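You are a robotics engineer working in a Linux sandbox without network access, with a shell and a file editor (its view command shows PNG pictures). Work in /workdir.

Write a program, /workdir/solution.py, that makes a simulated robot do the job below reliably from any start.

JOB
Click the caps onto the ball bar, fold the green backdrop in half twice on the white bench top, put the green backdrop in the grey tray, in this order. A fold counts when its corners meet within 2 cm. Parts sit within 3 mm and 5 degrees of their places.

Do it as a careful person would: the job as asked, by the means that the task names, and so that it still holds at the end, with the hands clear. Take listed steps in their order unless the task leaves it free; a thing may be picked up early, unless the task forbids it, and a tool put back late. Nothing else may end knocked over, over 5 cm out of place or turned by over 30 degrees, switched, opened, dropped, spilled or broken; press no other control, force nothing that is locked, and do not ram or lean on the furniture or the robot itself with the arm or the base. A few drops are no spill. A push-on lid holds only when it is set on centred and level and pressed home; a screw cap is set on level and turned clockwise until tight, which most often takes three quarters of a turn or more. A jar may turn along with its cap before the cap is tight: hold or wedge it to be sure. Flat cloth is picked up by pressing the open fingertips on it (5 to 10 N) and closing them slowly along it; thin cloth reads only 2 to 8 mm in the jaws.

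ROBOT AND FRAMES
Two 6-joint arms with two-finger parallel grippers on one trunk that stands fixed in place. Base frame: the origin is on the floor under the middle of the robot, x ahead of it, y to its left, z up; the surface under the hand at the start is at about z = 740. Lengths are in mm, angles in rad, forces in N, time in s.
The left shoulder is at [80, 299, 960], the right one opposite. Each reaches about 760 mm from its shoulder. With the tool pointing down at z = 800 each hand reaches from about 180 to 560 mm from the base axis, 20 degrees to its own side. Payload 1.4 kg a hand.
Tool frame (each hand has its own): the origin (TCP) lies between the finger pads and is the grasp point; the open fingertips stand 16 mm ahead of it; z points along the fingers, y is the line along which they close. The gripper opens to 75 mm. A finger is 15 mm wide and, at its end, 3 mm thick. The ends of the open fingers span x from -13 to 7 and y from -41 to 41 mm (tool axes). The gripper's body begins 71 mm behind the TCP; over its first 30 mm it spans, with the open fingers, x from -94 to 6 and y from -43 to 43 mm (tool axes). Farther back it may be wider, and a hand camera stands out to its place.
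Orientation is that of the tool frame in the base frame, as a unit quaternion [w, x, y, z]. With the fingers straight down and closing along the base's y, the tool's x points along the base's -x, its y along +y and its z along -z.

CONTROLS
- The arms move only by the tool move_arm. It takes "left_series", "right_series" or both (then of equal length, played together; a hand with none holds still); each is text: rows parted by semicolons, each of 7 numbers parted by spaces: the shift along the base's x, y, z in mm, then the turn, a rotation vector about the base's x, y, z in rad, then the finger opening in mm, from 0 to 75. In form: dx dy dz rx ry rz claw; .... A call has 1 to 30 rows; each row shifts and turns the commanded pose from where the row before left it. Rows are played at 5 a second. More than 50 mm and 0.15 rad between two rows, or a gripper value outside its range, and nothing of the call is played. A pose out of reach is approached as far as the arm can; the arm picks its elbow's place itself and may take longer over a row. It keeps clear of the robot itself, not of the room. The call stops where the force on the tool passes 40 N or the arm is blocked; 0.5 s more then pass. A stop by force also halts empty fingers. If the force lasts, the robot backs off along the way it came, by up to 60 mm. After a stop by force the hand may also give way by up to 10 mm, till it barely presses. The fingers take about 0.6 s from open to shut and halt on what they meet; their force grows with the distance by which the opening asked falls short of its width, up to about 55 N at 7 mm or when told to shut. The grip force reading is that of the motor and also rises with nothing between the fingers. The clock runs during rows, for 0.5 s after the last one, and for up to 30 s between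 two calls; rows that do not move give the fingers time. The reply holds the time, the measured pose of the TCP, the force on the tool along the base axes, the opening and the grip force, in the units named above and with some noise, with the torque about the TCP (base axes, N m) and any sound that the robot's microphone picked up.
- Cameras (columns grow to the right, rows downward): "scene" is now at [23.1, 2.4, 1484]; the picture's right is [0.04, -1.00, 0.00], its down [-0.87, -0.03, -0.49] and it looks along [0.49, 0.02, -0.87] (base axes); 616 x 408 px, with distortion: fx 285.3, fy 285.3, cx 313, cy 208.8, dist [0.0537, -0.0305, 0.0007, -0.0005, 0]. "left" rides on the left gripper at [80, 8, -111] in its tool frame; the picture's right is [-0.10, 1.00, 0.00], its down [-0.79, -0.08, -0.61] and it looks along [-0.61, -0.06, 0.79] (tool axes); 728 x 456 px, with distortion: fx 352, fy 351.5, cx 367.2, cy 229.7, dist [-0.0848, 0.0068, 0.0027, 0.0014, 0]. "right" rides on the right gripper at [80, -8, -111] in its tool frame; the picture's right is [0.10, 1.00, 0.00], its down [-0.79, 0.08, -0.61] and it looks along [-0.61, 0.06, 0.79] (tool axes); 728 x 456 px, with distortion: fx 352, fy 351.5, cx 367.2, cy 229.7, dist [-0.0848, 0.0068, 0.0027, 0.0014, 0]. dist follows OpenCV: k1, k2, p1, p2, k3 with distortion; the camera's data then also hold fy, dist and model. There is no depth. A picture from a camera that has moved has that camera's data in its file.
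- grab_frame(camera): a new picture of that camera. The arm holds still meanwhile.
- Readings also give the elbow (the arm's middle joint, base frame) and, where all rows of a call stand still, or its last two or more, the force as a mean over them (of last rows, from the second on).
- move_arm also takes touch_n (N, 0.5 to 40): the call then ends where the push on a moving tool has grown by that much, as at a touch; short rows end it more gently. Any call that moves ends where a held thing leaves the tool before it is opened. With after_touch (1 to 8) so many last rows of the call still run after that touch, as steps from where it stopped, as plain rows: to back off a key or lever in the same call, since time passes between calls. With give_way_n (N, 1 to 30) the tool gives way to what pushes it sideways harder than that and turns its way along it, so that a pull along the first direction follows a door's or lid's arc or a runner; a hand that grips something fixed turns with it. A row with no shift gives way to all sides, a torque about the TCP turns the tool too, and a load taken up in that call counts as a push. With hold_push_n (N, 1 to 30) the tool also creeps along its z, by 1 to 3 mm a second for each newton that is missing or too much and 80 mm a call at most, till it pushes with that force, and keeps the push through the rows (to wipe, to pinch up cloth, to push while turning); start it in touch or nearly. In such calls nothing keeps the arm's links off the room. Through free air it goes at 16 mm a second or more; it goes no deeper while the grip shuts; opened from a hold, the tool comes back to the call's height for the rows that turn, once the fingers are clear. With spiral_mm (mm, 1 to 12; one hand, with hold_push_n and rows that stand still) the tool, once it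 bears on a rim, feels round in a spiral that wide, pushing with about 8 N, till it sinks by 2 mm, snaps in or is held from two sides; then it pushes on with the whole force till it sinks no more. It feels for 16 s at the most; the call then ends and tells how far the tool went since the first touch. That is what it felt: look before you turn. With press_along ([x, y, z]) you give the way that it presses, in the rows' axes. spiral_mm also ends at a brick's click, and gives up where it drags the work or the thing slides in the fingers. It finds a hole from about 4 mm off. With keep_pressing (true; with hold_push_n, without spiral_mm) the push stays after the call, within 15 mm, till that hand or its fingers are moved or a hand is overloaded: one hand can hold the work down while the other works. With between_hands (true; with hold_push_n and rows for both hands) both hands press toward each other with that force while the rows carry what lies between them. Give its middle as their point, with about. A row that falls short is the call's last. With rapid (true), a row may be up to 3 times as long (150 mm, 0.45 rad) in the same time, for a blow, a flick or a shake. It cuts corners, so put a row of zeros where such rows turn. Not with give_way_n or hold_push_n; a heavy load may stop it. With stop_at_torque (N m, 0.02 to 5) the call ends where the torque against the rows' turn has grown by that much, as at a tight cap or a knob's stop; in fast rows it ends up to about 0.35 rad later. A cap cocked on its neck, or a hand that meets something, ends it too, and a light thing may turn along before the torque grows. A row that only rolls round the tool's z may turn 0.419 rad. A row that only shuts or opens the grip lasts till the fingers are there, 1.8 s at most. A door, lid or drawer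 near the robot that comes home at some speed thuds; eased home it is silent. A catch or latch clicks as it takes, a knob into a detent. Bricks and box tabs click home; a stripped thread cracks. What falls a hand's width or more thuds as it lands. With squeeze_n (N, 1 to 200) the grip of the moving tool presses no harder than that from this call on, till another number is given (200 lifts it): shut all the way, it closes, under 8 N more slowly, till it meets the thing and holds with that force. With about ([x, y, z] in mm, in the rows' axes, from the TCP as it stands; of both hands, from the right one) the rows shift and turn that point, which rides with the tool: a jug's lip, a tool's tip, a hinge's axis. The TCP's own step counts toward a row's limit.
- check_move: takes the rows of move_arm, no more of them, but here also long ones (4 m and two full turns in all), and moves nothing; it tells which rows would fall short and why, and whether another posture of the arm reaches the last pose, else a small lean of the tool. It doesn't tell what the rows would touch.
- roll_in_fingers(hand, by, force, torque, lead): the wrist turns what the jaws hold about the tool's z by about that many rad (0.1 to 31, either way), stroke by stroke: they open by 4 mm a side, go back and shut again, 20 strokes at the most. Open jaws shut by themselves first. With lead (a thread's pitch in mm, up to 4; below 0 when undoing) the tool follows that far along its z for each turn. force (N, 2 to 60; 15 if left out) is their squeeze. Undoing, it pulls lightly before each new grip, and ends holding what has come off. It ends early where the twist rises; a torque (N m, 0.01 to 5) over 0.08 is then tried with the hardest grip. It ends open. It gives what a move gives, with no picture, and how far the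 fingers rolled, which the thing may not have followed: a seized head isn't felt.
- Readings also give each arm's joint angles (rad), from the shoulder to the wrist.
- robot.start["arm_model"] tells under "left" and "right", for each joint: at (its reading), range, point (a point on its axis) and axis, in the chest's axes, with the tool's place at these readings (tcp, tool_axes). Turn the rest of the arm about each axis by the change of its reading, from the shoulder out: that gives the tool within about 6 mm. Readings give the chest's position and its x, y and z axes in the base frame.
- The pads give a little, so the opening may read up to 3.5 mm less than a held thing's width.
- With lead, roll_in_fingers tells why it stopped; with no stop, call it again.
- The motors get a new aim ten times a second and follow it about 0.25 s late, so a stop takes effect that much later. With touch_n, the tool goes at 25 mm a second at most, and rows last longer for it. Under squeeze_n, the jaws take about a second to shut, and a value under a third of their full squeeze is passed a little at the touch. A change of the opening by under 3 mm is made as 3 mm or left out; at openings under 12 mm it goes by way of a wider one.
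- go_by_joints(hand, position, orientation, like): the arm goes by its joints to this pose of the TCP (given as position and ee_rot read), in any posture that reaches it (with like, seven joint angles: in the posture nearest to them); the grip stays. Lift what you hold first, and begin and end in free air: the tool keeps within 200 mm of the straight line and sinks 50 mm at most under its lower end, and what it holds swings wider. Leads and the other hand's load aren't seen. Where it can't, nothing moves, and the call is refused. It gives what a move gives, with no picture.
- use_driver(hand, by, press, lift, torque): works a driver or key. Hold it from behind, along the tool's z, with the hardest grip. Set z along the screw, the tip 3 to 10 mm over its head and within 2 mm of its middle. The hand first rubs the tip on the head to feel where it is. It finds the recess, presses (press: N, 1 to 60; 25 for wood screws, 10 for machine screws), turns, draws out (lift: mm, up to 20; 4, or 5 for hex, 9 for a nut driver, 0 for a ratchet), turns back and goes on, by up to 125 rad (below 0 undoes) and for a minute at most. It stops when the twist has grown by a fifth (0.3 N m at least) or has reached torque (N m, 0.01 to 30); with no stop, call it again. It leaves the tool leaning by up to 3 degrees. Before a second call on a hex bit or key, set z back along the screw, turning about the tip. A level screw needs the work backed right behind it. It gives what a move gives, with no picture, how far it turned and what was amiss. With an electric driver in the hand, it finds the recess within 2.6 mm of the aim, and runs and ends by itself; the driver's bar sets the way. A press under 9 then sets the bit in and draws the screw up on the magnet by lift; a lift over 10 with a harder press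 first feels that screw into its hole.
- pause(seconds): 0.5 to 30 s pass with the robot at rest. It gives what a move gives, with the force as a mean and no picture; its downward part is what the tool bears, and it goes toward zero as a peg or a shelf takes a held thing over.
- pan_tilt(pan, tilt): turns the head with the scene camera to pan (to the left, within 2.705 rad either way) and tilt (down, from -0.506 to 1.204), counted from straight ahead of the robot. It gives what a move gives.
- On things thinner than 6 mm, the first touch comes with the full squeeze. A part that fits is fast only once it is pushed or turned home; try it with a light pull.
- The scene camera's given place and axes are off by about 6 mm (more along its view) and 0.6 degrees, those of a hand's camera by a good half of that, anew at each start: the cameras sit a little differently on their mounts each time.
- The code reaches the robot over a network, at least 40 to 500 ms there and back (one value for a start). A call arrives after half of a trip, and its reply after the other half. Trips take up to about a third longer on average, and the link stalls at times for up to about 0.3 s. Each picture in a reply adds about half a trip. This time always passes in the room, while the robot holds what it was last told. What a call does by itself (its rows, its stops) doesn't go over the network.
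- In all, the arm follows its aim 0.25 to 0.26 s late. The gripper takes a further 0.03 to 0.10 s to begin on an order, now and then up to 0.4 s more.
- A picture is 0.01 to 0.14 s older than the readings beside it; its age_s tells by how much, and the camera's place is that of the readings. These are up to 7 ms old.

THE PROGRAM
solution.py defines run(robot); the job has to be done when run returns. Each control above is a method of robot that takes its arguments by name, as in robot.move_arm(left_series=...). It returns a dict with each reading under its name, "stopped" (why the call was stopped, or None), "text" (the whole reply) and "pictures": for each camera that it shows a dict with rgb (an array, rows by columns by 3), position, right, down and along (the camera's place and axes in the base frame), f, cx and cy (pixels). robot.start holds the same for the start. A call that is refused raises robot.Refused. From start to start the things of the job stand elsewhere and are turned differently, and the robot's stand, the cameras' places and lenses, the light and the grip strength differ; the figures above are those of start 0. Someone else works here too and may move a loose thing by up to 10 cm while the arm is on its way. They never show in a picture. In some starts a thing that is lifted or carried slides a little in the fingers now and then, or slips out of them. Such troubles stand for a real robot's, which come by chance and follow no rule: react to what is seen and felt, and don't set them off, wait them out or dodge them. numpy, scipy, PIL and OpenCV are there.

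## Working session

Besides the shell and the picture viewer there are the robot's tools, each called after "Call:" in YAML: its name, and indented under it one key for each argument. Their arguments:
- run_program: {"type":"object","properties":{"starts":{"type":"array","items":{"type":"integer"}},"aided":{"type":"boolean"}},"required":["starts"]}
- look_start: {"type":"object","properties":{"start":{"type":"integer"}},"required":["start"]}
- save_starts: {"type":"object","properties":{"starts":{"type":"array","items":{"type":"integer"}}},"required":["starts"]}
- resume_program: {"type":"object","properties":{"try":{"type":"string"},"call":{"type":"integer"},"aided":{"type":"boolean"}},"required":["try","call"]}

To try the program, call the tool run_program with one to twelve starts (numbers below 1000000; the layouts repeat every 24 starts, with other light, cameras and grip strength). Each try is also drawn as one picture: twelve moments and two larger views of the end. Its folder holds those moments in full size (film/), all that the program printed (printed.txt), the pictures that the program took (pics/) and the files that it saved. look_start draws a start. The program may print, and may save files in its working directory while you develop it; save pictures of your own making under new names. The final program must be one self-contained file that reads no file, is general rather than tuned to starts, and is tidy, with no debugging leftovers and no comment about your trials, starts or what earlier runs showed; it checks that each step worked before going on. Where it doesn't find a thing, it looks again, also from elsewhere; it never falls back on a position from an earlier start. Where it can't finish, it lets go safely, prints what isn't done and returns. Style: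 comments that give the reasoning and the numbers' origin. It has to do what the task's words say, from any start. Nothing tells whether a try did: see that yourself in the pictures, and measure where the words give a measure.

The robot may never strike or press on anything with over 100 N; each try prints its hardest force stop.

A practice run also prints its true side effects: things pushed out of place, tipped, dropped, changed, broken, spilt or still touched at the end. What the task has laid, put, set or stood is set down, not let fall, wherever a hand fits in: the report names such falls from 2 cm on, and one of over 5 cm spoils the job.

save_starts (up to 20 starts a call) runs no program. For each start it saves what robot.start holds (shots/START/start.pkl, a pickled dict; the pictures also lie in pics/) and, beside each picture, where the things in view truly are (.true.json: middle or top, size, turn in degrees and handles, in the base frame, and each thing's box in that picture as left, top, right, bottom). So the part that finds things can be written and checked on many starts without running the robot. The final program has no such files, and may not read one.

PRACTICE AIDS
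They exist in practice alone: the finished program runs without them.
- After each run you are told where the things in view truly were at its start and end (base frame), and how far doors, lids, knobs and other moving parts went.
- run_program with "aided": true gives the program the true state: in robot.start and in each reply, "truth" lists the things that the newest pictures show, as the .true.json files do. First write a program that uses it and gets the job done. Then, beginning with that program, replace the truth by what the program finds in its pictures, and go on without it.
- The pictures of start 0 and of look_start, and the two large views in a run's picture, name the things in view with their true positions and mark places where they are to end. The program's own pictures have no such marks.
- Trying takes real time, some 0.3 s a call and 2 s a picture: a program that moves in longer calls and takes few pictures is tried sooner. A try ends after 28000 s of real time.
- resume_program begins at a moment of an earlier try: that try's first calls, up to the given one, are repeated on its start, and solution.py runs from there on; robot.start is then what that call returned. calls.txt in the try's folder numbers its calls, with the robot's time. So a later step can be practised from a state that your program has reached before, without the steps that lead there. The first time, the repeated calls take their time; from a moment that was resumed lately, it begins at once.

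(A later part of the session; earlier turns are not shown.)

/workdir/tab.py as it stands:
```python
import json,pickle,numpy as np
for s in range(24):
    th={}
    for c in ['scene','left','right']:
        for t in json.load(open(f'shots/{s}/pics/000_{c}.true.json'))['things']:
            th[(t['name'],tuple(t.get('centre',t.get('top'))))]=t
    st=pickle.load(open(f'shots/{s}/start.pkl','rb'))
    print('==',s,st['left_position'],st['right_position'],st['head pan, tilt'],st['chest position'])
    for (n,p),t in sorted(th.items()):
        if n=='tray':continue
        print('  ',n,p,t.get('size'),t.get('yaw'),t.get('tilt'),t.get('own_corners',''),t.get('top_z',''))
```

```bash
cd /workdir && cat dev.py plan.py mont.py t10.py solution.py; python3 tab.py
```

```text
import pickle,numpy as np
from kin import *
class Rig:
    def __init__(s,robot):
        s.r=robot;s.last=robot.start;s.log=[];s.pics=[]
        s.cmd={h:s.pose(h) for h in SIDE};s.grip={h:min(75,s.last[h+'_grip_width']) for h in SIDE}
    def pose(s,h): return np.array(s.last[h+'_position']),qmat(s.last[h+'_ee_rot'])
    def q(s,h): return ik(h,*s.pose(h))
    def rows(s,h,way,grip=None,step=45,turn=0.14):
        out=[];p,R=s.cmd[h];g=s.grip[h] if grip is None else grip
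        for p2,R2 in way:
            d=np.array(p2,float)-p;w=rotvec(R2@R.T)
            n=max(1,int(np.ceil(max(np.linalg.norm(d)/step,np.linalg.norm(w)/turn))))
            out+=[list(d/n)+list(w/n)+[g]]*n;p,R=np.array(p2,float),R2
        s.cmd[h]=(p,R);s.grip[h]=g
        return out
    def play(s,rows,**kw):
        n=max(len(v) for v in rows.values())
        for h in rows: rows[h]=rows[h]+[[0]*6+[rows[h][-1][6]]]*(n-len(rows[h]))
        for i in range(0,n,30):
            s.last=s.r.move_arm(**{h+'_series':';'.join(' '.join('%.5f'%x for x in r) for r in v[i:i+30]) for h,v in rows.items()},**kw)
            s.log.append((dict(s.cmd),{k:v for k,v in s.last.items() if k not in('pictures','text')}))
            if s.last['stopped']:
                print('STOP',s.last['stopped'])
                for h in rows:s.cmd[h]=s.pose(h)
                break
        return s.last
    def line(s,h,p,R=None,grip=None,step=45,hold=0,**kw):
        R=s.cmd[h][1] if R is None else R
        return s.play({h:s.rows(h,[(p,R)]*(1+hold),grip,step)},**kw)
    def joints(s,h,q,grip=None,hold=1):
        q0=ik(h,*s.cmd[h]);n=int(np.abs(q-q0).max()/0.08)+1
        return s.play({h:s.rows(h,[fk(h,q0+(q-q0)*min(k,n)/n) for k in range(1,n+1+hold)],grip)})
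    def pic(s,c,tag=''):
        r=s.r.grab_frame(camera=c);p=r['pictures'][c]
        d=dict(p);d.update(cam=c,tag=tag,truth=r.get('truth'),read={k:v for k,v in s.last.items() if k not in('pictures','text','truth')},cmd=dict(s.cmd))
        s.pics.append(d);return d
    def save(s): pickle.dump(dict(log=s.log,pics=s.pics,start=s.r.start),open('data.pkl','wb'))
def ori(yaw=0,tilt=0,side=0):
    return rz(np.radians(yaw))@ry(-np.radians(tilt))@rx(np.radians(side))@DOWN
def find(truth,n): return [t for t in truth if t['name']==n]
from kin import *
def ikv(h,p,R):
    s=SIDE[h];W=p-166.3*R[:,:,2]-44*R[:,:,0]-[60,300*s,960.]
    az=np.arctan2(W[:,1],W[:,0]);c,sn=np.cos(az),np.sin(az)
    rad=c[:,None]*R[:,0]+sn[:,None]*R[:,1];tan=-sn[:,None]*R[:,0]+c[:,None]*R[:,1]
    yaw=np.arcsin(np.clip(tan[:,2],-1,1));pitch=np.arctan2(-R[:,2,2],rad[:,2]);pitch=np.where(pitch<-np.pi/2,pitch+2*np.pi,pitch)
    roll=np.arctan2(tan[:,0],tan[:,1])
    u=np.hypot(W[:,0],W[:,1])-20-74*np.cos(pitch);v=W[:,2]+74*np.sin(pitch);L1,L2=264.,np.hypot(245,60)
    k=(u*u+v*v-L1*L1-L2*L2)/(2*L1*L2);e=np.arccos(np.clip(k,-1,1))
    q1=np.arctan2(u,v)-np.arctan2(L2*np.sin(e),L1+L2*np.cos(e));q3=e+np.arctan2(60,245)
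    q=np.stack([-s*az,q1,0*az,q3,pitch-q1-q3+np.pi/2,np.pi/2+s*yaw,-s*roll],1)
    return q,L1+L2-np.hypot(u,v)
def hand_points(w,s=1):
    P=[]
    for sg in(1,-1):
        for z,xb,t in((16,-7,3),(6,-16,4.5),(-6,-27,6),(-20,-40,10),(-32,-53,15),(-42,-66,19),(-52,-94,24),(-70,-94,24)):
            for x in np.linspace(7,xb,int((7-xb)/16)+2):
                P+=[[x,sg*(w/2+t),z,0]]+([[x,sg*(w/2+1),z,0]] if z<0 else [])
    P+=[[x,y,z,0] for x in(6,-27,-60,-94) for y in(-45,-22,0,22,45) for z in(-64,-100)]
    P+=[[87,9*s,-120,18],[55,5*s,-121,7],[25,3*s,-121,7],[-44,0,-125,32],[-44,0,-166,38]]
    return np.array(P,float)
def seg_dist(X,c,a,r,L):
    d=X-c;t=d@a;rho=np.sqrt(np.maximum((d*d).sum(-1)-t*t,0))-r;t=np.abs(t)-L/2
    return np.minimum(np.maximum(rho,t),0)+np.hypot(np.maximum(rho,0),np.maximum(t,0))
def box_dist(X,lo,hi):
    d=np.maximum(np.array(lo)-X,X-np.array(hi));return np.minimum(d.max(-1),0)+np.linalg.norm(np.maximum(d,0),axis=-1)
Z=np.array([0,0,1.])
def clearance(p,R,w,world,skip=None):
    H=hand_points(w);X=p[:,None]+np.einsum('nij,kj->nki',R,H[:,:3]);bar=world['bar']
    slack=np.clip((-H[:,2]-10)/60,0,1)*6+H[:,3]
    d=np.minimum(X[...,2]-740+4,box_dist(X,[-500,-450,700],[170,450,900])-15)
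    d=np.minimum(d,bar[0]+410-X[...,0])
    d=np.minimum(d,box_dist(X,[bar[0]-130,bar[1]-22,700],[bar[0]+130,bar[1]+22,758]))
    for k,dx in enumerate((-105,-35,35,105)):
        if skip==('ball',k):continue
        c=np.array([bar[0]+dx,bar[1],783.]);d=np.minimum(d,seg_dist(X,c,Z,19,50) if k in world['done'] else seg_dist(X,c-3*Z,Z,16,44))
    for k,(c,a) in enumerate(world['caps']):
        if skip!=('cap',k):d=np.minimum(d,seg_dist(X,c,a,19,50))
    return (d-slack).min(1)
def poses(c,a,th,phis,grip=(1.5,0,3.),back=3):
    """tool poses holding cap (c, open dir a) with axis (sin th,0,cos th) in the tool"""
    u=np.cross(Z,a) if abs(a[2])<.9 else np.array([0,1.,0]);u/=np.linalg.norm(u);v=np.cross(a,u)
    y=np.cos(phis)[:,None]*u+np.sin(phis)[:,None]*v;b=np.cross(y,a)
    z=np.cos(th)*a-np.sin(th)*b;x=np.sin(th)*a+np.cos(th)*b;R=np.stack([x,y,z],2)
    return c-back*a-R@np.array(grip),R
def score(p,R,w,world,skip):
    q,sl=ikv('left',p,R);m=np.minimum(q-LO,HI-q)[:,[0,1,3,4,5,6]].min(1);m=np.minimum(m,2.75-q[:,3]);m=np.minimum(m,1.35-abs(q[:,5]-np.pi/2))
    s=np.minimum(m*100,sl*1.0);ok=s>0
    if ok.any():s[ok]=np.minimum(s[ok],clearance(p[ok],R[ok],w,world,skip))
    return s
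if __name__=='__main__':
    import json
    TH=np.radians(np.arange(-130,131,5));PH=np.radians(np.r_[-20:21:10,160:201:10]);PA=np.radians(np.arange(0,360,5))
    for s in range(24):
        th={}
        for c in ['scene','left','right']:
            for t in json.load(open(f'shots/{s}/pics/000_{c}.true.json'))['things']:th[(t['name'],tuple(t.get('centre',t.get('top'))))]=t
        W=dict(done=[],caps=[])
        for (n,p),t in sorted(th.items()):
            if n=='ball bar':W['bar']=p
            if n=='sphere cap':y=np.radians(t['yaw']);W['caps'].append((np.array(p),np.array([np.cos(y),np.sin(y),0]) if t['tilt'] else -Z))
        W0=dict(W,caps=[],done=[0,1,2,3])
        B=np.array([[score(*poses(np.array([W['bar'][0]+dx,W['bar'][1],783.]),-Z,t,PA),50,W0,('ball',k)).max() for t in TH] for k,dx in enumerate((-105,-35,35,105))])
        line=f'{s:2d} bar{W["bar"][:2]} '
        for k,(c,a) in enumerate(W['caps']):
            for sg in(1,-1):
                P=np.array([score(*poses(c,a*sg,t,PH if abs(a[2])<.5 else PA),58,W,('cap',k)).max() for t in TH])
                D=np.minimum(B,P).max(1)
                if sg==1:line+=f' | {c[0]:.0f},{c[1]:.0f} any{P.max():.0f} '
                line+=''.join('#' if d>5 else '+' if d>2 else '.' for d in D)+' '
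        print(line)
        if s in(0,8):
            for k in range(4):print('   ball',k,[int(round(np.degrees(t))) for t,b in zip(TH,B[k]) if b>4])
import sys,cv2,numpy as np
def mont(files,out,cols,scale=1.0,labels=None):
    ims=[cv2.imread(f) if isinstance(f,str) else f for f in files]
    h=max(i.shape[0] for i in ims);w=max(i.shape[1] for i in ims)
    rows=(len(ims)+cols-1)//cols
    M=np.zeros((rows*h,cols*w,3),np.uint8)
    for k,i in enumerate(ims):
        i=i.copy()
        lab=labels[k] if labels else (files[k].split('/')[-1] if isinstance(files[k],str) else str(k))
        cv2.putText(i,lab,(5,18),0,0.55,(0,255,255),2)
        M[k//cols*h:k//cols*h+i.shape[0],k%cols*w:k%cols*w+i.shape[1]]=i
    if scale!=1:M=cv2.resize(M,None,fx=scale,fy=scale,interpolation=cv2.INTER_AREA if scale<1 else cv2.INTER_CUBIC)
    cv2.imwrite(out,M)
if __name__=='__main__':
    mont(sys.argv[4:],sys.argv[1],int(sys.argv[2]),float(sys.argv[3]))
from lib import *
import pickle,time
np.set_printoptions(precision=2,suppress=True,linewidth=170)
def mk(p,cal):
    v=View(p['cam'],p);h=p['cam'];m=nominal_mount(h);R=v.read_pose[1]@m[1].T
    v.q=inverse(h,v.read_pose[0]-R@m[0],R)[0];qc=inverse(h,*p['cmd'][h])[0];v.pull=np.clip((qc-v.q)/(np.array([.3,.7,.7,.7,.7,.5])*DEG),-1,1)
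    v.hidden=v.cover(gripper_parts(p['read'][h+'_grip_width']),cal.mount[h],4);v.pose=cal.camera_pose(v);return v
if __name__=='__main__':
  bad=[]
  for s in range(24):
    st=pickle.load(open(f'shots/{s}/start.pkl','rb'))
    bad+=[round(fit_mount(View(h,st['pictures'][h]))[1],2) for h in SIDE]
  print(sorted(bad)[:6])
  cams=pickle.load(open('cams.pkl','rb'))
  for s in(0,1,3):
    D=pickle.load(open(f'runs/005_start{s}/data.pkl','rb'));cal=Calibration()
    cal.mount['left'],ok=fit_mount(View('left',D['start']['pictures']['left']))
    bar=np.array([t for t in D['start']['truth'] if t['name']=='ball bar'][0]['centre'])
    cal.set_landmark('bar',[bar[0]+4,bar[1]-3,.01],[8,8,.02])
    for i,p in enumerate(D['pics'][:14]):
        v=mk(p,cal);pre=v.pose;t=time.time();ok=cal.see_bar(v);c=cams[s][i][0]
        # error of a bar-relative point 70 mm beside the bar, as the camera would place it
        def err(pose):
            X=np.array([bar[0],bar[1]+100,759.]);Y=pose[0]+pose[1]@(c[1].T@(X-c[0]));return Y-bar_points(cal.bar,[0,100,759])
        print(s,i,ok,np.array(getattr(v,'bar_fit',0)),'pre',err(pre),'post',err(v.pose),turn_between(c[1],v.pose[1])/DEG,'%.1fs'%(time.time()-t))
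    print(cal.bar,cal.x[:6]/DEG)
import sys
sys.path.insert(0,'/workdir')
from dev import *
def run(robot):
    f=open('log.txt','w');P=lambda *a:print(*a,file=f,flush=True)
    g=Rig(robot)
    g.joints('right',ik('right',np.array([280,-420,1000.]),ori(-30)))
    h='left';q0=ik(h,np.array([400,250,900.]),ori(0,10));g.joints(h,q0,hold=3)
    def send(qs): g.play({h:g.rows(h,[fk(h,q) for q in qs])})
    u=np.radians([1,1,0,1,1,1,1.])
    P('steps')
    for k in list(range(0,9))+list(range(8,-9,-1)):
        send([q0+u*k*.3]);P(round(k*.3,1),np.degrees(g.q(h)-q0)[J6],g.last['time'])
    for k in range(3):
        g.last=robot.pause(seconds=2);P('pause',np.degrees(g.q(h)-q0)[J6])
    rng=np.random.default_rng(0)
    for amp in ([2.2,-1.9,1.6,-1.3,1,-.7,0],[2.5,2.5,-2,-2,1.6,1.6,-1.3,-1.3,1,1,-.7,-.7,0]):
      for k in range(4):
        q=q0+u*rng.uniform(-6,6,7);g.joints(h,q,hold=0);a=np.degrees(g.q(h)-q)[J6]
        send([q+u*np.array([.45,1,0,-1,1,1,1])*x for x in amp]);P('dither',a,np.degrees(g.q(h)-q)[J6],g.pose(h)[0]-fk(h,q)[0])
    band=np.radians([.4,1.1,0,1.05,1.2,1.1,.75])
    for k in range(10):
        q=q0+u*rng.uniform(-6,6,7);a=g.q(h);n=5
        send([a+(q-a)*min(1,i/n)+band*np.sign(q-a) for i in range(1,n+2)]);P('ff',np.degrees(q-a)[J6],np.degrees(g.q(h)-q)[J6],g.pose(h)[0]-fk(h,q)[0])
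    g.save()
== 0 [309.7, 292.9, 964.9] [270.3, 12.5, 967.7] [0.035, 1.054] [-0.0, 0.1, 960.0]
   ball bar (383.0, 290.0, 771.0) [44.0, 260.0, 62.0] -90.0 0  
   green backdrop (440.0, 44.0, 741.0) None None None [[278.0, 225.0, 741.0], [296.0, -154.0, 741.0], [604.0, -137.0, 741.0], [582.0, 241.0, 742.0]] 752.0
   grey tray (412.0, -342.0, 752.0) [250.0, 290.0, 25.0] -90.0 0  
   sphere cap (281.0, 362.0, 759.0) [38.0, 38.0, 50.0] -144.0 90  
   sphere cap (361.0, 394.0, 759.0) [38.0, 38.0, 50.0] 169.0 90  
   sphere cap (476.0, 379.0, 759.0) [38.0, 38.0, 50.0] 149.0 90  
   sphere cap (653.0, 451.0, 759.0) [38.0, 38.0, 50.0] -31.0 90  
   white bench top (498.0, -295.0, 740.0) [1620.0, 590.0] -90.0 None  
== 1 [281.8, 279.0, 1000.7] [269.3, -32.9, 966.2] [0.075, 1.023] [0.0, 0.1, 960.0]
   ball bar (433.0, 290.0, 771.0) [44.0, 260.0, 62.0] -90.0 0  
   green backdrop (479.0, 13.0, 741.0) None None None [[302.0, 180.0, 741.0], [352.0, -196.0, 741.0], [657.0, -154.0, 741.0], [604.0, 221.0, 742.0]] 752.0
   grey tray (464.0, -370.0, 752.0) [250.0, 290.0, 25.0] -88.0 0  
   sphere cap (388.0, 440.0, 759.0) [38.0, 38.0, 50.0] -104.0 90  
   sphere cap (473.0, 442.0, 759.0) [38.0, 38.0, 50.0] -176.0 90  
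   sphere cap (641.0, 232.0, 759.0) [38.0, 38.0, 50.0] 90.0 90  
   sphere cap (644.0, 425.0, 759.0) [38.0, 38.0, 50.0] -149.0 90  
   white bench top (548.0, -295.0, 740.0) [1620.0, 590.0] -90.0 None  
== 2 [281.8, 279.2, 994.8] [272.5, 22.7, 965.8] [0.173, 1.023] [0.0, 0.0, 960.1]
   ball bar (483.0, 340.0, 771.0) [44.0, 260.0, 62.0] -90.0 0  
   green backdrop (492.0, 82.0, 741.0) None None None [[313.0, 247.0, 741.0], [368.0, -129.0, 741.0], [673.0, -83.0, 741.0], [615.0, 291.0, 742.0]] 752.0
   sphere cap (444.0, 432.0, 759.0) [38.0, 38.0, 50.0] -157.0 90  
   sphere cap (461.0, 504.0, 759.0) [38.0, 38.0, 50.0] 75.0 90  
   sphere cap (546.0, 408.0, 759.0) [38.0, 38.0, 50.0] -100.0 90  
   sphere cap (641.0, 464.0, 759.0) [38.0, 38.0, 50.0] -38.0 90  
   white bench top (598.0, -245.0, 740.0) [1620.0, 590.0] -90.0 None  
== 3 [307.3, 310.6, 964.9] [270.0, 8.6, 968.2] [0.185, 0.997] [0.2, 0.2, 959.9]
   ball bar (433.0, 390.0, 771.0) [44.0, 260.0, 62.0] -90.0 0  
   green backdrop (440.0, 135.0, 741.0) None None None [[278.0, 316.0, 741.0], [296.0, -63.0, 741.0], [604.0, -47.0, 741.0], [582.0, 331.0, 742.0]] 752.0
   grey tray (536.0, -239.0, 752.0) [250.0, 290.0, 25.0] -91.0 0  
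   sphere cap (274.0, 516.0, 759.0) [38.0, 38.0, 50.0] 90.0 90  
   sphere cap (376.0, 471.0, 759.0) [38.0, 38.0, 50.0] 172.0 90  
   sphere cap (516.0, 562.0, 759.0) [38.0, 38.0, 50.0] -4.0 90  
   sphere cap (659.0, 474.0, 759.0) [38.0, 38.0, 50.0] 48.0 90  
   white bench top (548.0, -195.0, 740.0) [1620.0, 590.0] -90.0 None  
== 4 [281.3, 282.6, 964.9] [269.3, -11.6, 967.5] [0.045, 0.974] [-0.0, 0.0, 960.0]
   ball bar (483.0, 290.0, 771.0) [44.0, 260.0, 62.0] -90.0 0  
   green backdrop (551.0, 37.0, 741.0) None None None [[384.0, 213.0, 741.0], [413.0, -165.0, 741.0], [720.0, -139.0, 741.0], [687.0, 237.0, 742.0]] 752.0
   sphere cap (381.0, 436.0, 759.0) [38.0, 38.0, 50.0] -113.0 90  
   sphere cap (459.0, 395.0, 759.0) [38.0, 38.0, 50.0] 19.0 90  
   sphere cap (662.0, 305.0, 759.0) [38.0, 38.0, 50.0] 58.0 90  
   sphere cap (773.0, 303.0, 759.0) [38.0, 38.0, 50.0] 151.0 90  
   white bench top (598.0, -295.0, 740.0) [1620.0, 590.0] -90.0 None  
== 5 [288.4, 271.6, 964.5] [272.7, 10.1, 965.8] [0.07, 1.068] [-0.1, -0.1, 960.0]
   ball bar (383.0, 290.0, 771.0) [44.0, 260.0, 62.0] -90.0 0  
   green backdrop (439.0, 30.0, 741.0) None None None [[249.0, 182.0, 741.0], [330.0, -189.0, 741.0], [631.0, -122.0, 741.0], [546.0, 247.0, 742.0]] 752.0
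   sphere cap (272.0, 385.0, 759.0) [38.0, 38.0, 50.0] 87.0 90  
   sphere cap (363.0, 367.0, 759.0) [38.0, 38.0, 50.0] -75.0 90  
   sphere cap (395.0, 459.0, 759.0) [38.0, 38.0, 50.0] -61.0 90  
   sphere cap (568.0, 369.0, 759.0) [38.0, 38.0, 50.0] -92.0 90  
   white bench top (498.0, -295.0, 740.0) [1620.0, 590.0] -90.0 None  
== 6 [284.7, 277.3, 964.6] [272.3, -15.8, 967.0] [0.056, 1.042] [-0.2, -0.1, 960.0]
   ball bar (383.0, 290.0, 771.0) [44.0, 260.0, 62.0] -90.0 0  
   green backdrop (433.0, 23.0, 741.0) None None None [[256.0, 190.0, 741.0], [307.0, -187.0, 741.0], [612.0, -144.0, 741.0], [558.0, 231.0, 742.0]] 752.0
   grey tray (404.0, -333.0, 752.0) [250.0, 290.0, 25.0] -86.0 0  
   sphere cap (237.0, 379.0, 759.0) [38.0, 38.0, 50.0] 15.0 90  
   sphere cap (308.0, 458.0, 759.0) [38.0, 38.0, 50.0] -95.0 90  
   sphere cap (537.0, 457.0, 759.0) [38.0, 38.0, 50.0] 102.0 90  
   sphere cap (675.0, 287.0, 759.0) [38.0, 38.0, 50.0] 16.0 90  
   white bench top (498.0, -295.0, 740.0) [1620.0, 590.0] -90.0 None  
== 7 [293.1, 266.4, 1032.0] [268.5, -32.9, 967.7] [0.014, 1.005] [0.1, 0.0, 960.0]
   ball bar (483.0, 290.0, 771.0) [44.0, 260.0, 62.0] -90.0 0  
   green backdrop (534.0, 26.0, 741.0) None None None [[373.0, 208.0, 741.0], [389.0, -171.0, 741.0], [697.0, -156.0, 741.0], [677.0, 222.0, 742.0]] 752.0
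   sphere cap (369.0, 407.0, 759.0) [38.0, 38.0, 50.0] 150.0 90  
   sphere cap (475.0, 358.0, 759.0) [38.0, 38.0, 50.0] -75.0 90  
   sphere cap (601.0, 382.0, 759.0) [38.0, 38.0, 50.0] -87.0 90  
   sphere cap (671.0, 347.0, 759.0) [38.0, 38.0, 50.0] -40.0 90  
   white bench top (598.0, -295.0, 740.0) [1620.0, 590.0] -90.0 None  
== 8 [296.4, 150.2, 1003.2] [316.8, -106.7, 966.3] [-0.133, 0.881] [0.0, -0.0, 960.0]
   ball bar (533.0, 190.0, 771.0) [44.0, 260.0, 62.0] -90.0 0  
   green backdrop (544.0, -51.0, 741.0) None None None [[375.0, 124.0, 741.0], [408.0, -254.0, 741.0], [714.0, -226.0, 741.0], [679.0, 150.0, 742.0]] 752.0
   sphere cap (396.0, 356.0, 759.0) [38.0, 38.0, 50.0] -61.0 90  
   sphere cap (517.0, 349.0, 759.0) [38.0, 38.0, 50.0] 155.0 90  
   sphere cap (564.0, 278.0, 759.0) [38.0, 38.0, 50.0] 156.0 90  
   sphere cap (723.0, 272.0, 759.0) [38.0, 38.0, 50.0] 1.0 90  
   white bench top (648.0, -395.0, 740.0) [1620.0, 590.0] -90.0 None  
== 9 [291.0, 362.2, 964.4] [270.7, 25.2, 967.7] [0.117, 1.023] [-0.2, 0.1, 960.0]
   ball bar (433.0, 340.0, 771.0) [44.0, 260.0, 62.0] -90.0 0  
   green backdrop (524.0, 84.0, 741.0) None None None [[344.0, 247.0, 741.0], [402.0, -128.0, 741.0], [706.0, -79.0, 741.0], [645.0, 294.0, 742.0]] 752.0
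   sphere cap (327.0, 423.0, 759.0) [38.0, 38.0, 50.0] 62.0 90  
   sphere cap (410.0, 474.0, 759.0) [38.0, 38.0, 50.0] -73.0 90  
   sphere cap (479.0, 461.0, 759.0) [38.0, 38.0, 50.0] -106.0 90  
   sphere cap (641.0, 430.0, 759.0) [38.0, 38.0, 50.0] 80.0 90  
   white bench top (548.0, -245.0, 740.0) [1620.0, 590.0] -90.0 None  
== 10 [320.9, 312.4, 1015.8] [272.2, 25.1, 966.5] [0.072, 1.059] [-0.0, 0.0, 959.9]
   ball bar (383.0, 290.0, 771.0) [44.0, 260.0, 62.0] -90.0 0  
   green backdrop (444.0, 21.0, 741.0) None None None [[277.0, 197.0, 741.0], [306.0, -181.0, 741.0], [613.0, -156.0, 741.0], [580.0, 221.0, 742.0]] 752.0
   sphere cap (248.0, 357.0, 759.0) [38.0, 38.0, 50.0] 78.0 90  
   sphere cap (350.0, 429.0, 759.0) [38.0, 38.0, 50.0] 177.0 90  
   sphere cap (408.0, 371.0, 759.0) [38.0, 38.0, 50.0] -10.0 90  
   sphere cap (613.0, 347.0, 759.0) [38.0, 38.0, 50.0] -86.0 90  
   white bench top (498.0, -295.0, 740.0) [1620.0, 590.0] -90.0 None  
== 11 [282.8, 175.4, 1023.4] [271.3, -55.4, 965.5] [-0.077, 0.969] [-0.0, -0.0, 960.0]
   ball bar (533.0, 240.0, 771.0) [44.0, 260.0, 62.0] -90.0 0  
   green backdrop (582.0, -9.0, 741.0) None None None [[406.0, 158.0, 741.0], [455.0, -218.0, 741.0], [760.0, -177.0, 741.0], [708.0, 198.0, 742.0]] 752.0
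   sphere cap (432.0, 317.0, 759.0) [38.0, 38.0, 50.0] 64.0 90  
   sphere cap (506.0, 302.0, 765.0) [38.0, 38.0, 50.0] -75.0 0  
   sphere cap (517.0, 391.0, 759.0) [38.0, 38.0, 50.0] 7.0 90  
   sphere cap (701.0, 381.0, 759.0) [38.0, 38.0, 50.0] -8.0 90  
   white bench top (648.0, -345.0, 740.0) [1620.0, 590.0] -90.0 None  
== 12 [295.9, 349.3, 995.3] [269.4, -9.9, 967.4] [0.093, 1.026] [0.0, -0.1, 960.0]
   ball bar (433.0, 340.0, 771.0) [44.0, 260.0, 62.0] -90.0 0  
   green backdrop (441.0, 65.0, 741.0) None None None [[277.0, 244.0, 741.0], [300.0, -135.0, 741.0], [607.0, -114.0, 741.0], [581.0, 263.0, 742.0]] 752.0
   sphere cap (311.0, 491.0, 759.0) [38.0, 38.0, 50.0] -34.0 90  
   sphere cap (403.0, 431.0, 759.0) [38.0, 38.0, 50.0] -46.0 90  
   sphere cap (412.0, 504.0, 759.0) [38.0, 38.0, 50.0] -173.0 90  
   sphere cap (715.0, 315.0, 759.0) [38.0, 38.0, 50.0] 50.0 90  
   white bench top (548.0, -245.0, 740.0) [1620.0, 590.0] -90.0 None  
== 13 [268.9, 290.9, 990.5] [272.6, -24.9, 966.8] [0.007, 0.967] [0.4, 0.0, 960.0]
   ball bar (483.0, 290.0, 771.0) [44.0, 260.0, 62.0] -90.0 0  
   green backdrop (499.0, 43.0, 741.0) None None None [[338.0, 225.0, 741.0], [354.0, -154.0, 741.0], [662.0, -140.0, 741.0], [642.0, 238.0, 742.0]] 752.0
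   grey tray (487.0, -348.0, 752.0) [250.0, 290.0, 25.0] -90.0 0  
   sphere cap (340.0, 428.0, 759.0) [38.0, 38.0, 50.0] 155.0 90  
   sphere cap (421.0, 440.0, 759.0) [38.0, 38.0, 50.0] 102.0 90  
   sphere cap (630.0, 377.0, 759.0) [38.0, 38.0, 50.0] 15.0 90  
   sphere cap (780.0, 318.0, 759.0) [38.0, 38.0, 50.0] 35.0 90  
   white bench top (598.0, -295.0, 740.0) [1620.0, 590.0] -90.0 None  
== 14 [297.6, 373.9, 1003.9] [273.1, -16.3, 966.7] [0.098, 0.984] [0.1, -0.1, 960.0]
   ball bar (483.0, 340.0, 771.0) [44.0, 260.0, 62.0] -90.0 0  
   green backdrop (552.0, 63.0, 741.0) None None None [[372.0, 226.0, 741.0], [430.0, -149.0, 741.0], [734.0, -100.0, 741.0], [673.0, 273.0, 742.0]] 752.0
   grey tray (507.0, -312.0, 752.0) [250.0, 290.0, 25.0] -95.0 0  
   sphere cap (348.0, 418.0, 759.0) [38.0, 38.0, 50.0] 40.0 90  
   sphere cap (434.0, 502.0, 759.0) [38.0, 38.0, 50.0] 154.0 90  
   sphere cap (507.0, 416.0, 759.0) [38.0, 38.0, 50.0] -142.0 90  
   sphere cap (647.0, 445.0, 759.0) [38.0, 38.0, 50.0] -14.0 90  
   white bench top (598.0, -245.0, 740.0) [1620.0, 590.0] -90.0 None  
== 15 [317.4, 241.6, 1029.4] [269.6, -11.0, 967.5] [0.068, 0.969] [0.0, -0.1, 959.9]
   ball bar (483.0, 290.0, 771.0) [44.0, 260.0, 62.0] -90.0 0  
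   green backdrop (533.0, 34.0, 741.0) None None None [[368.0, 212.0, 741.0], [393.0, -166.0, 741.0], [700.0, -145.0, 741.0], [672.0, 233.0, 742.0]] 752.0
   sphere cap (350.0, 372.0, 759.0) [38.0, 38.0, 50.0] -45.0 90  
   sphere cap (447.0, 442.0, 759.0) [38.0, 38.0, 50.0] 16.0 90  
   sphere cap (578.0, 387.0, 759.0) [38.0, 38.0, 50.0] 165.0 90  
   sphere cap (781.0, 329.0, 759.0) [38.0, 38.0, 50.0] -118.0 90  
   white bench top (598.0, -295.0, 740.0) [1620.0, 590.0] -90.0 None  
== 16 [324.7, 422.2, 999.7] [272.0, 22.3, 967.2] [0.101, 1.004] [0.0, 0.0, 960.1]
   ball bar (483.0, 340.0, 771.0) [44.0, 260.0, 62.0] -90.0 0  
   green backdrop (504.0, 84.0, 741.0) None None None [[342.0, 265.0, 741.0], [361.0, -114.0, 741.0], [668.0, -97.0, 741.0], [646.0, 281.0, 742.0]] 752.0
   sphere cap (387.0, 483.0, 759.0) [38.0, 38.0, 50.0] 9.0 90  
   sphere cap (443.0, 409.0, 759.0) [38.0, 38.0, 50.0] 5.0 90  
   sphere cap (461.0, 491.0, 759.0) [38.0, 38.0, 50.0] -159.0 90  
   sphere cap (593.0, 415.0, 759.0) [38.0, 38.0, 50.0] 107.0 90  
   white bench top (598.0, -245.0, 740.0) [1620.0, 590.0] -90.0 None  
== 17 [300.7, 430.6, 1020.4] [267.9, 29.7, 967.7] [0.14, 1.115] [0.1, 0.1, 960.0]
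   ball bar (383.0, 340.0, 771.0) [44.0, 260.0, 62.0] -90.0 0  
   green backdrop (439.0, 61.0, 741.0) None None None [[267.0, 233.0, 741.0], [306.0, -145.0, 741.0], [612.0, -111.0, 741.0], [570.0, 265.0, 742.0]] 752.0
   grey tray (390.0, -287.0, 752.0) [250.0, 290.0, 25.0] -96.0 0  
   sphere cap (333.0, 426.0, 759.0) [38.0, 38.0, 50.0] -16.0 90  
   sphere cap (365.0, 503.0, 759.0) [38.0, 38.0, 50.0] -76.0 90  
   sphere cap (437.0, 438.0, 759.0) [38.0, 38.0, 50.0] -80.0 90  
   sphere cap (508.0, 433.0, 759.0) [38.0, 38.0, 50.0] -56.0 90  
   white bench top (498.0, -245.0, 740.0) [1620.0, 590.0] -90.0 None  
== 18 [257.7, 303.6, 1019.0] [266.9, 36.5, 967.9] [0.159, 0.986] [0.1, -0.1, 960.0]
   ball bar (483.0, 390.0, 771.0) [44.0, 260.0, 62.0] -90.0 0  
   green backdrop (544.0, 105.0, 741.0) None None None [[374.0, 279.0, 741.0], [409.0, -99.0, 741.0], [715.0, -69.0, 741.0], [677.0, 307.0, 742.0]] 752.0
   sphere cap (361.0, 476.0, 759.0) [38.0, 38.0, 50.0] -163.0 90  
   sphere cap (412.0, 550.0, 759.0) [38.0, 38.0, 50.0] -141.0 90  
   sphere cap (460.0, 465.0, 759.0) [38.0, 38.0, 50.0] -28.0 90  
   sphere cap (566.0, 517.0, 759.0) [38.0, 38.0, 50.0] -25.0 90  
   white bench top (598.0, -195.0, 740.0) [1620.0, 590.0] -90.0 None  
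== 19 [313.2, 320.4, 965.3] [270.0, -6.1, 967.7] [-0.026, 1.066] [0.1, 0.1, 960.0]
   ball bar (433.0, 290.0, 771.0) [44.0, 260.0, 62.0] -90.0 0  
   green backdrop (486.0, 23.0, 741.0) None None None [[292.0, 169.0, 741.0], [384.0, -199.0, 741.0], [682.0, -123.0, 741.0], [587.0, 243.0, 742.0]] 752.0
   sphere cap (404.0, 438.0, 759.0) [38.0, 38.0, 50.0] 81.0 90  
   sphere cap (535.0, 361.0, 759.0) [38.0, 38.0, 50.0] -132.0 90  
   sphere cap (561.0, 446.0, 759.0) [38.0, 38.0, 50.0] 6.0 90  
   sphere cap (676.0, 289.0, 759.0) [38.0, 38.0, 50.0] -82.0 90  
   white bench top (548.0, -295.0, 740.0) [1620.0, 590.0] -90.0 None  
== 20 [305.3, 296.1, 1013.5] [269.7, -5.1, 967.0] [0.063, 1.038] [-0.0, 0.0, 960.0]
   ball bar (433.0, 290.0, 771.0) [44.0, 260.0, 62.0] -90.0 0  
   green backdrop (529.0, 22.0, 741.0) None None None [[353.0, 189.0, 741.0], [402.0, -187.0, 741.0], [707.0, -145.0, 741.0], [654.0, 229.0, 742.0]] 752.0
   sphere cap (320.0, 382.0, 759.0) [38.0, 38.0, 50.0] -110.0 90  
   sphere cap (403.0, 364.0, 759.0) [38.0, 38.0, 50.0] -147.0 90  
   sphere cap (496.0, 410.0, 759.0) [38.0, 38.0, 50.0] -72.0 90  
   sphere cap (569.0, 369.0, 759.0) [38.0, 38.0, 50.0] 33.0 90  
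   white bench top (548.0, -295.0, 740.0) [1620.0, 590.0] -90.0 None  
== 21 [334.6, 375.6, 966.3] [270.0, 13.2, 968.0] [0.101, 1.009] [-0.0, 0.1, 960.1]
   ball bar (483.0, 340.0, 771.0) [44.0, 260.0, 62.0] -90.0 0  
   green backdrop (548.0, 82.0, 741.0) None None None [[397.0, 273.0, 741.0], [393.0, -107.0, 741.0], [701.0, -109.0, 741.0], [702.0, 269.0, 742.0]] 752.0
   red reject bin (60.0, 711.0, 1010.0) [150.0, 235.0, 125.0] 0.0 0  
   sphere cap (370.0, 455.0, 759.0) [38.0, 38.0, 50.0] -120.0 90  
   sphere cap (451.0, 467.0, 759.0) [38.0, 38.0, 50.0] 89.0 90  
   sphere cap (574.0, 498.0, 759.0) [38.0, 38.0, 50.0] 10.0 90  
   sphere cap (619.0, 414.0, 759.0) [38.0, 38.0, 50.0] 10.0 90  
   white bench top (598.0, -245.0, 740.0) [1620.0, 590.0] -90.0 None  
== 22 [305.9, 253.8, 965.0] [269.0, -27.1, 967.2] [-0.028, 1.031] [0.1, 0.1, 960.0]
   ball bar (483.0, 290.0, 771.0) [44.0, 260.0, 62.0] -90.0 0  
   green backdrop (540.0, 39.0, 741.0) None None None [[379.0, 221.0, 741.0], [396.0, -159.0, 741.0], [703.0, -143.0, 741.0], [683.0, 235.0, 742.0]] 752.0
   sphere cap (398.0, 358.0, 759.0) [38.0, 38.0, 50.0] -22.0 90  
   sphere cap (519.0, 467.0, 759.0) [38.0, 38.0, 50.0] 0.0 90  
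   sphere cap (537.0, 354.0, 759.0) [38.0, 38.0, 50.0] -4.0 90  
   sphere cap (747.0, 352.0, 759.0) [38.0, 38.0, 50.0] 144.0 90  
   white bench top (598.0, -295.0, 740.0) [1620.0, 590.0] -90.0 None  
== 23 [292.8, 267.1, 965.3] [272.2, 8.9, 966.6] [0.068, 1.044] [0.0, 0.2, 959.9]
   ball bar (483.0, 290.0, 771.0) [44.0, 260.0, 62.0] -90.0 0  
   green backdrop (485.0, 37.0, 741.0) None None None [[307.0, 203.0, 741.0], [360.0, -173.0, 741.0], [665.0, -129.0, 741.0], [609.0, 245.0, 742.0]] 752.0
   sphere cap (336.0, 365.0, 759.0) [38.0, 38.0, 50.0] 175.0 90  
   sphere cap (380.0, 443.0, 759.0) [38.0, 38.0, 50.0] 52.0 90  
   sphere cap (415.0, 368.0, 759.0) [38.0, 38.0, 50.0] -154.0 90  
   sphere cap (703.0, 337.0, 759.0) [38.0, 38.0, 50.0] 179.0 90  
   white bench top (598.0, -295.0, 740.0) [1620.0, 590.0] -90.0 None  
```

View /workdir/start0/pics/000_scene.png

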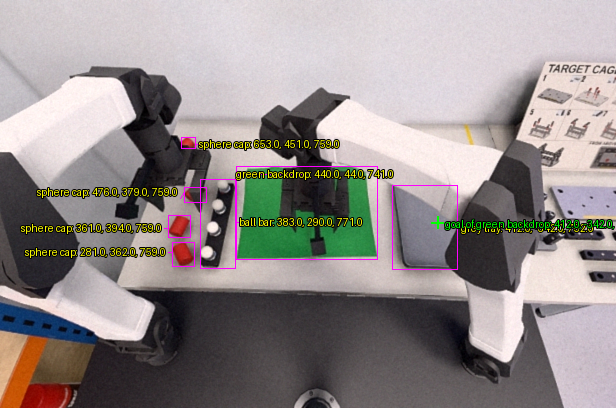

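View /workdir/start0/pics/000_left.png

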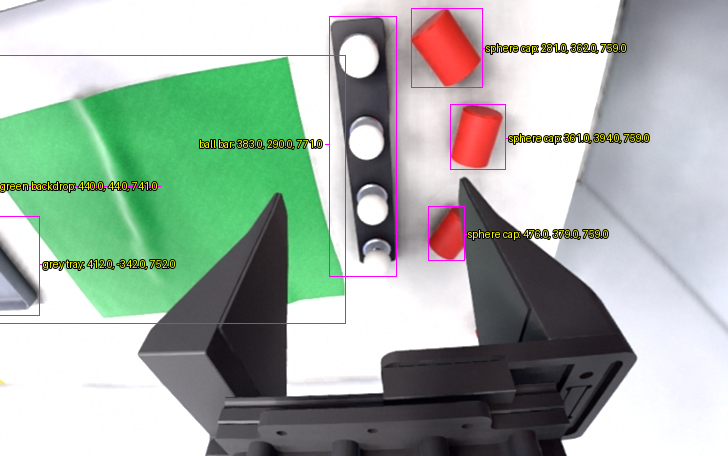

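```bash
cd /workdir && ls runs runs/005_start0 && cat runs/005_start0/calls.txt | head -8 && cat shots/0/pics/000_scene.true.json | head -c 2500 && python3 -c "
import pickle
st=pickle.load(open('shots/0/start.pkl','rb'))
print(st.keys()); print({k:v for k,v in st['pictures']['left'].items() if k!='rgb'})
"
```

```text
runs:
002_start1
004_start0
005_start0
005_start1
005_start3
006_start0
007_start1
008_start1

runs/005_start0:
calls.txt
data.pkl
film
film.png
pics
printed.txt
solution.py
1 4.4 s move_arm
2 7.5 s move_arm
3 7.6 s grab_frame
4 10.4 s move_arm
5 10.5 s grab_frame
6 17.1 s move_arm
7 18.2 s move_arm
8 18.3 s grab_frame
{"time_s": 0.0, "things": [{"name": "sphere cap", "centre": [653.0, 451.0, 759.0], "size": [38.0, 38.0, 50.0], "yaw": -31.0, "tilt": 90, "foot_top_z": [740.0, 778.0], "box": [181, 137, 195, 148]}, {"name": "sphere cap", "centre": [361.0, 394.0, 759.0], "size": [38.0, 38.0, 50.0], "yaw": 169.0, "tilt": 90, "foot_top_z": [740.0, 778.0], "box": [168, 215, 190, 237]}, {"name": "sphere cap", "centre": [281.0, 362.0, 759.0], "size": [38.0, 38.0, 50.0], "yaw": -144.0, "tilt": 90, "foot_top_z": [740.0, 778.0], "box": [172, 242, 194, 266]}, {"name": "sphere cap", "centre": [476.0, 379.0, 759.0], "size": [38.0, 38.0, 50.0], "yaw": 149.0, "tilt": 90, "foot_top_z": [740.0, 778.0], "box": [184, 187, 206, 202]}, {"name": "green backdrop", "centre": [440.0, 44.0, 741.0], "corners": [[604.0, -137.0, 741.0], [582.0, 241.0, 742.0], [278.0, 225.0, 741.0], [296.0, -154.0, 741.0]], "top_z": 752.0, "own_corners": [[278.0, 225.0, 741.0], [296.0, -154.0, 741.0], [604.0, -137.0, 741.0], [582.0, 241.0, 742.0]], "lies_open": 0.98, "box": [236, 166, 377, 259]}, {"name": "white bench top", "top": [498.0, -295.0, 740.0], "size": [1620.0, 590.0], "yaw": -90.0}, {"name":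 "tray", "top": [412.0, -342.0, 744.0], "size": [244.0, 284.0], "yaw": -90.0}, {"name": "ball bar", "centre": [383.0, 290.0, 771.0], "size": [44.0, 260.0, 62.0], "yaw": -90.0, "tilt": 0, "foot_top_z": [740.0, 802.0], "box": [200, 179, 235, 268]}, {"name": "grey tray", "centre": [412.0, -342.0, 752.0], "size": [250.0, 290.0, 25.0], "yaw": -90.0, "tilt": 0, "foot_top_z": [740.0, 765.0], "box": [392, 185, 457, 269]}]}dict_keys(['stopped', 'text', 'time', 'left_position', 'left_ee_rot', 'left_wrist_force', 'left_moment', 'left_grip_width', 'left_finger_force', 'left_joint angles', 'left_elbow', 'right_position', 'right_ee_rot', 'right_wrist_force', 'right_moment', 'right_grip_width', 'right_finger_force', 'right_joint angles', 'right_elbow', 'chest position', 'chest axes', 'head pan, tilt', 'pictures', 'arm_model'])
{'position': array([ 227.4,  299.8, 1074.6]), 'right': array([0.1037, 0.9945, 0.0133]), 'down': array([ 0.7765, -0.0893,  0.6237]), 'along': array([ 0.6215, -0.0543, -0.7816]), 'f': 352.0, 'cx': 367.2, 'cy': 229.7, 'fy': 351.5, 'dist': array([-0.0848,  0.0068,  0.0027,  0.0014,  0.    ]), 'model': 'radial', 'age_s': 0.024}
```

```bash
cd /workdir && cat runs/008_start1/log.txt | cut -c1-170; cat runs/007_start1/log.txt | cut -c1-170 | head -50
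```

```text
steps
0.0 [-0.44 -1.03  0.71  1.03 -0.99 -0.47] 8.2
0.3 [-0.43 -0.98  0.75  0.81 -0.97 -0.46] 9.2
0.6 [-0.06 -0.81  0.81  0.75 -0.58 -0.12] 10.2
0.9 [ 0.32 -0.1   0.78  0.8  -0.3   0.02] 11.2
1.2 [ 0.57 -0.01  0.81  0.83 -0.15  0.49] 12.2
1.5 [0.82 0.39 0.68 0.97 0.29 0.83] 13.2
1.8 [1.13 0.48 1.1  0.86 0.6  0.89] 14.2
2.1 [1.41 0.77 1.5  0.92 0.89 1.51] 15.3
2.4 [2.02 1.25 1.85 1.23 1.32 1.66] 16.3
2.4 [2.06 1.33 1.92 1.34 1.52 1.81] 17.3
2.1 [2.05 1.27 1.99 1.22 1.54 1.92] 18.3
1.8 [1.91 1.32 1.85 1.29 1.42 1.9 ] 19.5
1.5 [1.74 1.27 1.88 1.31 1.41 1.84] 20.5
1.2 [1.7  1.29 1.8  1.36 1.41 1.8 ] 21.5
0.9 [1.65 1.28 1.76 1.41 1.41 1.87] 22.6
0.6 [1.24 1.18 1.72 1.29 1.29 1.45] 23.6
0.3 [0.76 1.13 1.67 1.25 1.27 1.09] 24.6
0.0 [0.43 1.14 1.34 1.17 1.05 0.65] 25.6
-0.3 [0.3  1.01 1.1  0.83 0.91 0.51] 26.6
-0.6 [-0.13  1.13  0.44  0.6   0.49 -0.03] 27.8
-0.9 [-0.39  0.96  0.37  0.11  0.21 -0.27] 28.9
-1.2 [-0.87  0.07  0.31 -0.6  -0.09 -0.52] 30.0
-1.5 [-1.16  0.06  0.25 -0.68 -0.36 -0.79] 31.0
-1.8 [-1.34 -0.04 -0.43 -0.77 -0.76 -1.05] 32.0
-2.1 [-1.51 -0.66 -0.41 -1.35 -1.01 -1.32] 33.0
-2.4 [-1.93 -0.86 -0.61 -1.55 -1.39 -1.81] 34.0
pause [-1.93 -1.   -0.63 -1.65 -1.48 -1.8 ]
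pause [-2.02 -1.01 -0.7  -1.69 -1.61 -1.88]
pause [-1.93 -1.   -0.83 -1.68 -1.45 -1.69]
dither [-0.25  1.5   1.61 -1.88 -1.68 -1.01] [ 0.02  1.14  0.12 -0.32 -0.05  0.09] [ 0.3  -0.37 -7.22]
dither [-0.68 -0.95 -1.13  2.09  0.46  1.17] [-0.2  -0.02 -0.23  0.23  0.41  0.15] [0.71 2.15 1.17]
dither [-0.14  1.61  0.83 -1.18  1.68  0.26] [ 0.03  0.93  0.25 -0.27  0.69  0.21] [-0.51  1.77 -6.48]
dither [ 0.23 -1.15 -0.46 -1.07 -1.45 -1.47] [ 0.09  0.04 -0.18 -0.09 -0.2  -0.08] [ 1.31 -1.16  0.48]
dither [-0.24  0.3   1.67  0.94  1.08  1.08] [0.02 0.12 0.06 0.08 0.05 0.08] [-0.82  0.07 -1.02]
dither [ 0.32  1.96 -1.1  -0.7   1.36  0.9 ] [-0.01  0.03  0.39 -0.16  0.24  0.06] [-1.51  0.85 -1.67]
dither [-0.34  1.64  0.69  1.23 -0.37  0.93] [ 0.02  0.1   0.07 -0.04 -0.02  0.13] [-0.33 -0.21 -0.81]
dither [-0.4  -1.19  0.31  0.69  1.3  -0.65] [ 0.05  0.04  0.09 -0.03  0.06  0.  ] [-0.51 -0.04 -0.59]
ff [-4.64  0.07 -9.98  4.18 -1.71 -0.72] [-0.01 -0.09  0.21  0.21 -0.03 -0.41] [-1.9   0.58 -0.46]
ff [ 1.57 -5.88  1.56  6.24  2.03  0.58] [-0.18  0.47  0.14 -0.05  0.02  0.02] [-0.56  1.22 -3.26]
ff [ 0.77  7.07  8.92 -5.25  0.7   6.16] [0.01 0.09 0.22 0.03 0.03 0.12] [-1.61  0.24 -1.12]
ff [ 4.39  0.17 -2.58 -0.06  1.22  1.86] [ 0.01 -0.08 -0.03 -0.25  0.08  0.32] [ 1.38 -0.42  0.34]
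ff [-6.98 -2.49  2.12 -4.34  2.31  1.38] [ 0.15  0.62  0.19 -0.15  0.19  0.21] [-1.56 -0.27 -4.09]
ff [ 6.49 -9.26  0.4  10.26 -7.15  0.33] [-0.21  0.05  0.57  0.08 -0.04  0.18] [-3.12  1.58 -2.35]
ff [-0.73  9.64 -9.56 -1.95  9.34 -8.66] [ 0.17  0.04  0.18 -0.21 -0.11  0.1 ] [-0.39 -1.36 -1.  ]
ff [-4.38 -4.59 -2.48 -0.63 -3.6  -2.96] [-0.11  0.55  0.33 -0.35 -0.08 -0.16] [-0.42  0.65 -4.69]
ff [ 2.27 -5.67  5.34  2.71 -6.5   9.92] [-0.19  0.55  0.02  0.1   0.12 -0.07] [-0.46  1.6  -3.05]
ff [-7.64  3.39  5.42 -4.51  2.19 -7.12] [-0.04  0.1   0.24 -0.41 -0.1  -0.22] [ 0.22  0.11 -1.57]cat: runs/007_start1/log.txt: No such file or directory
```

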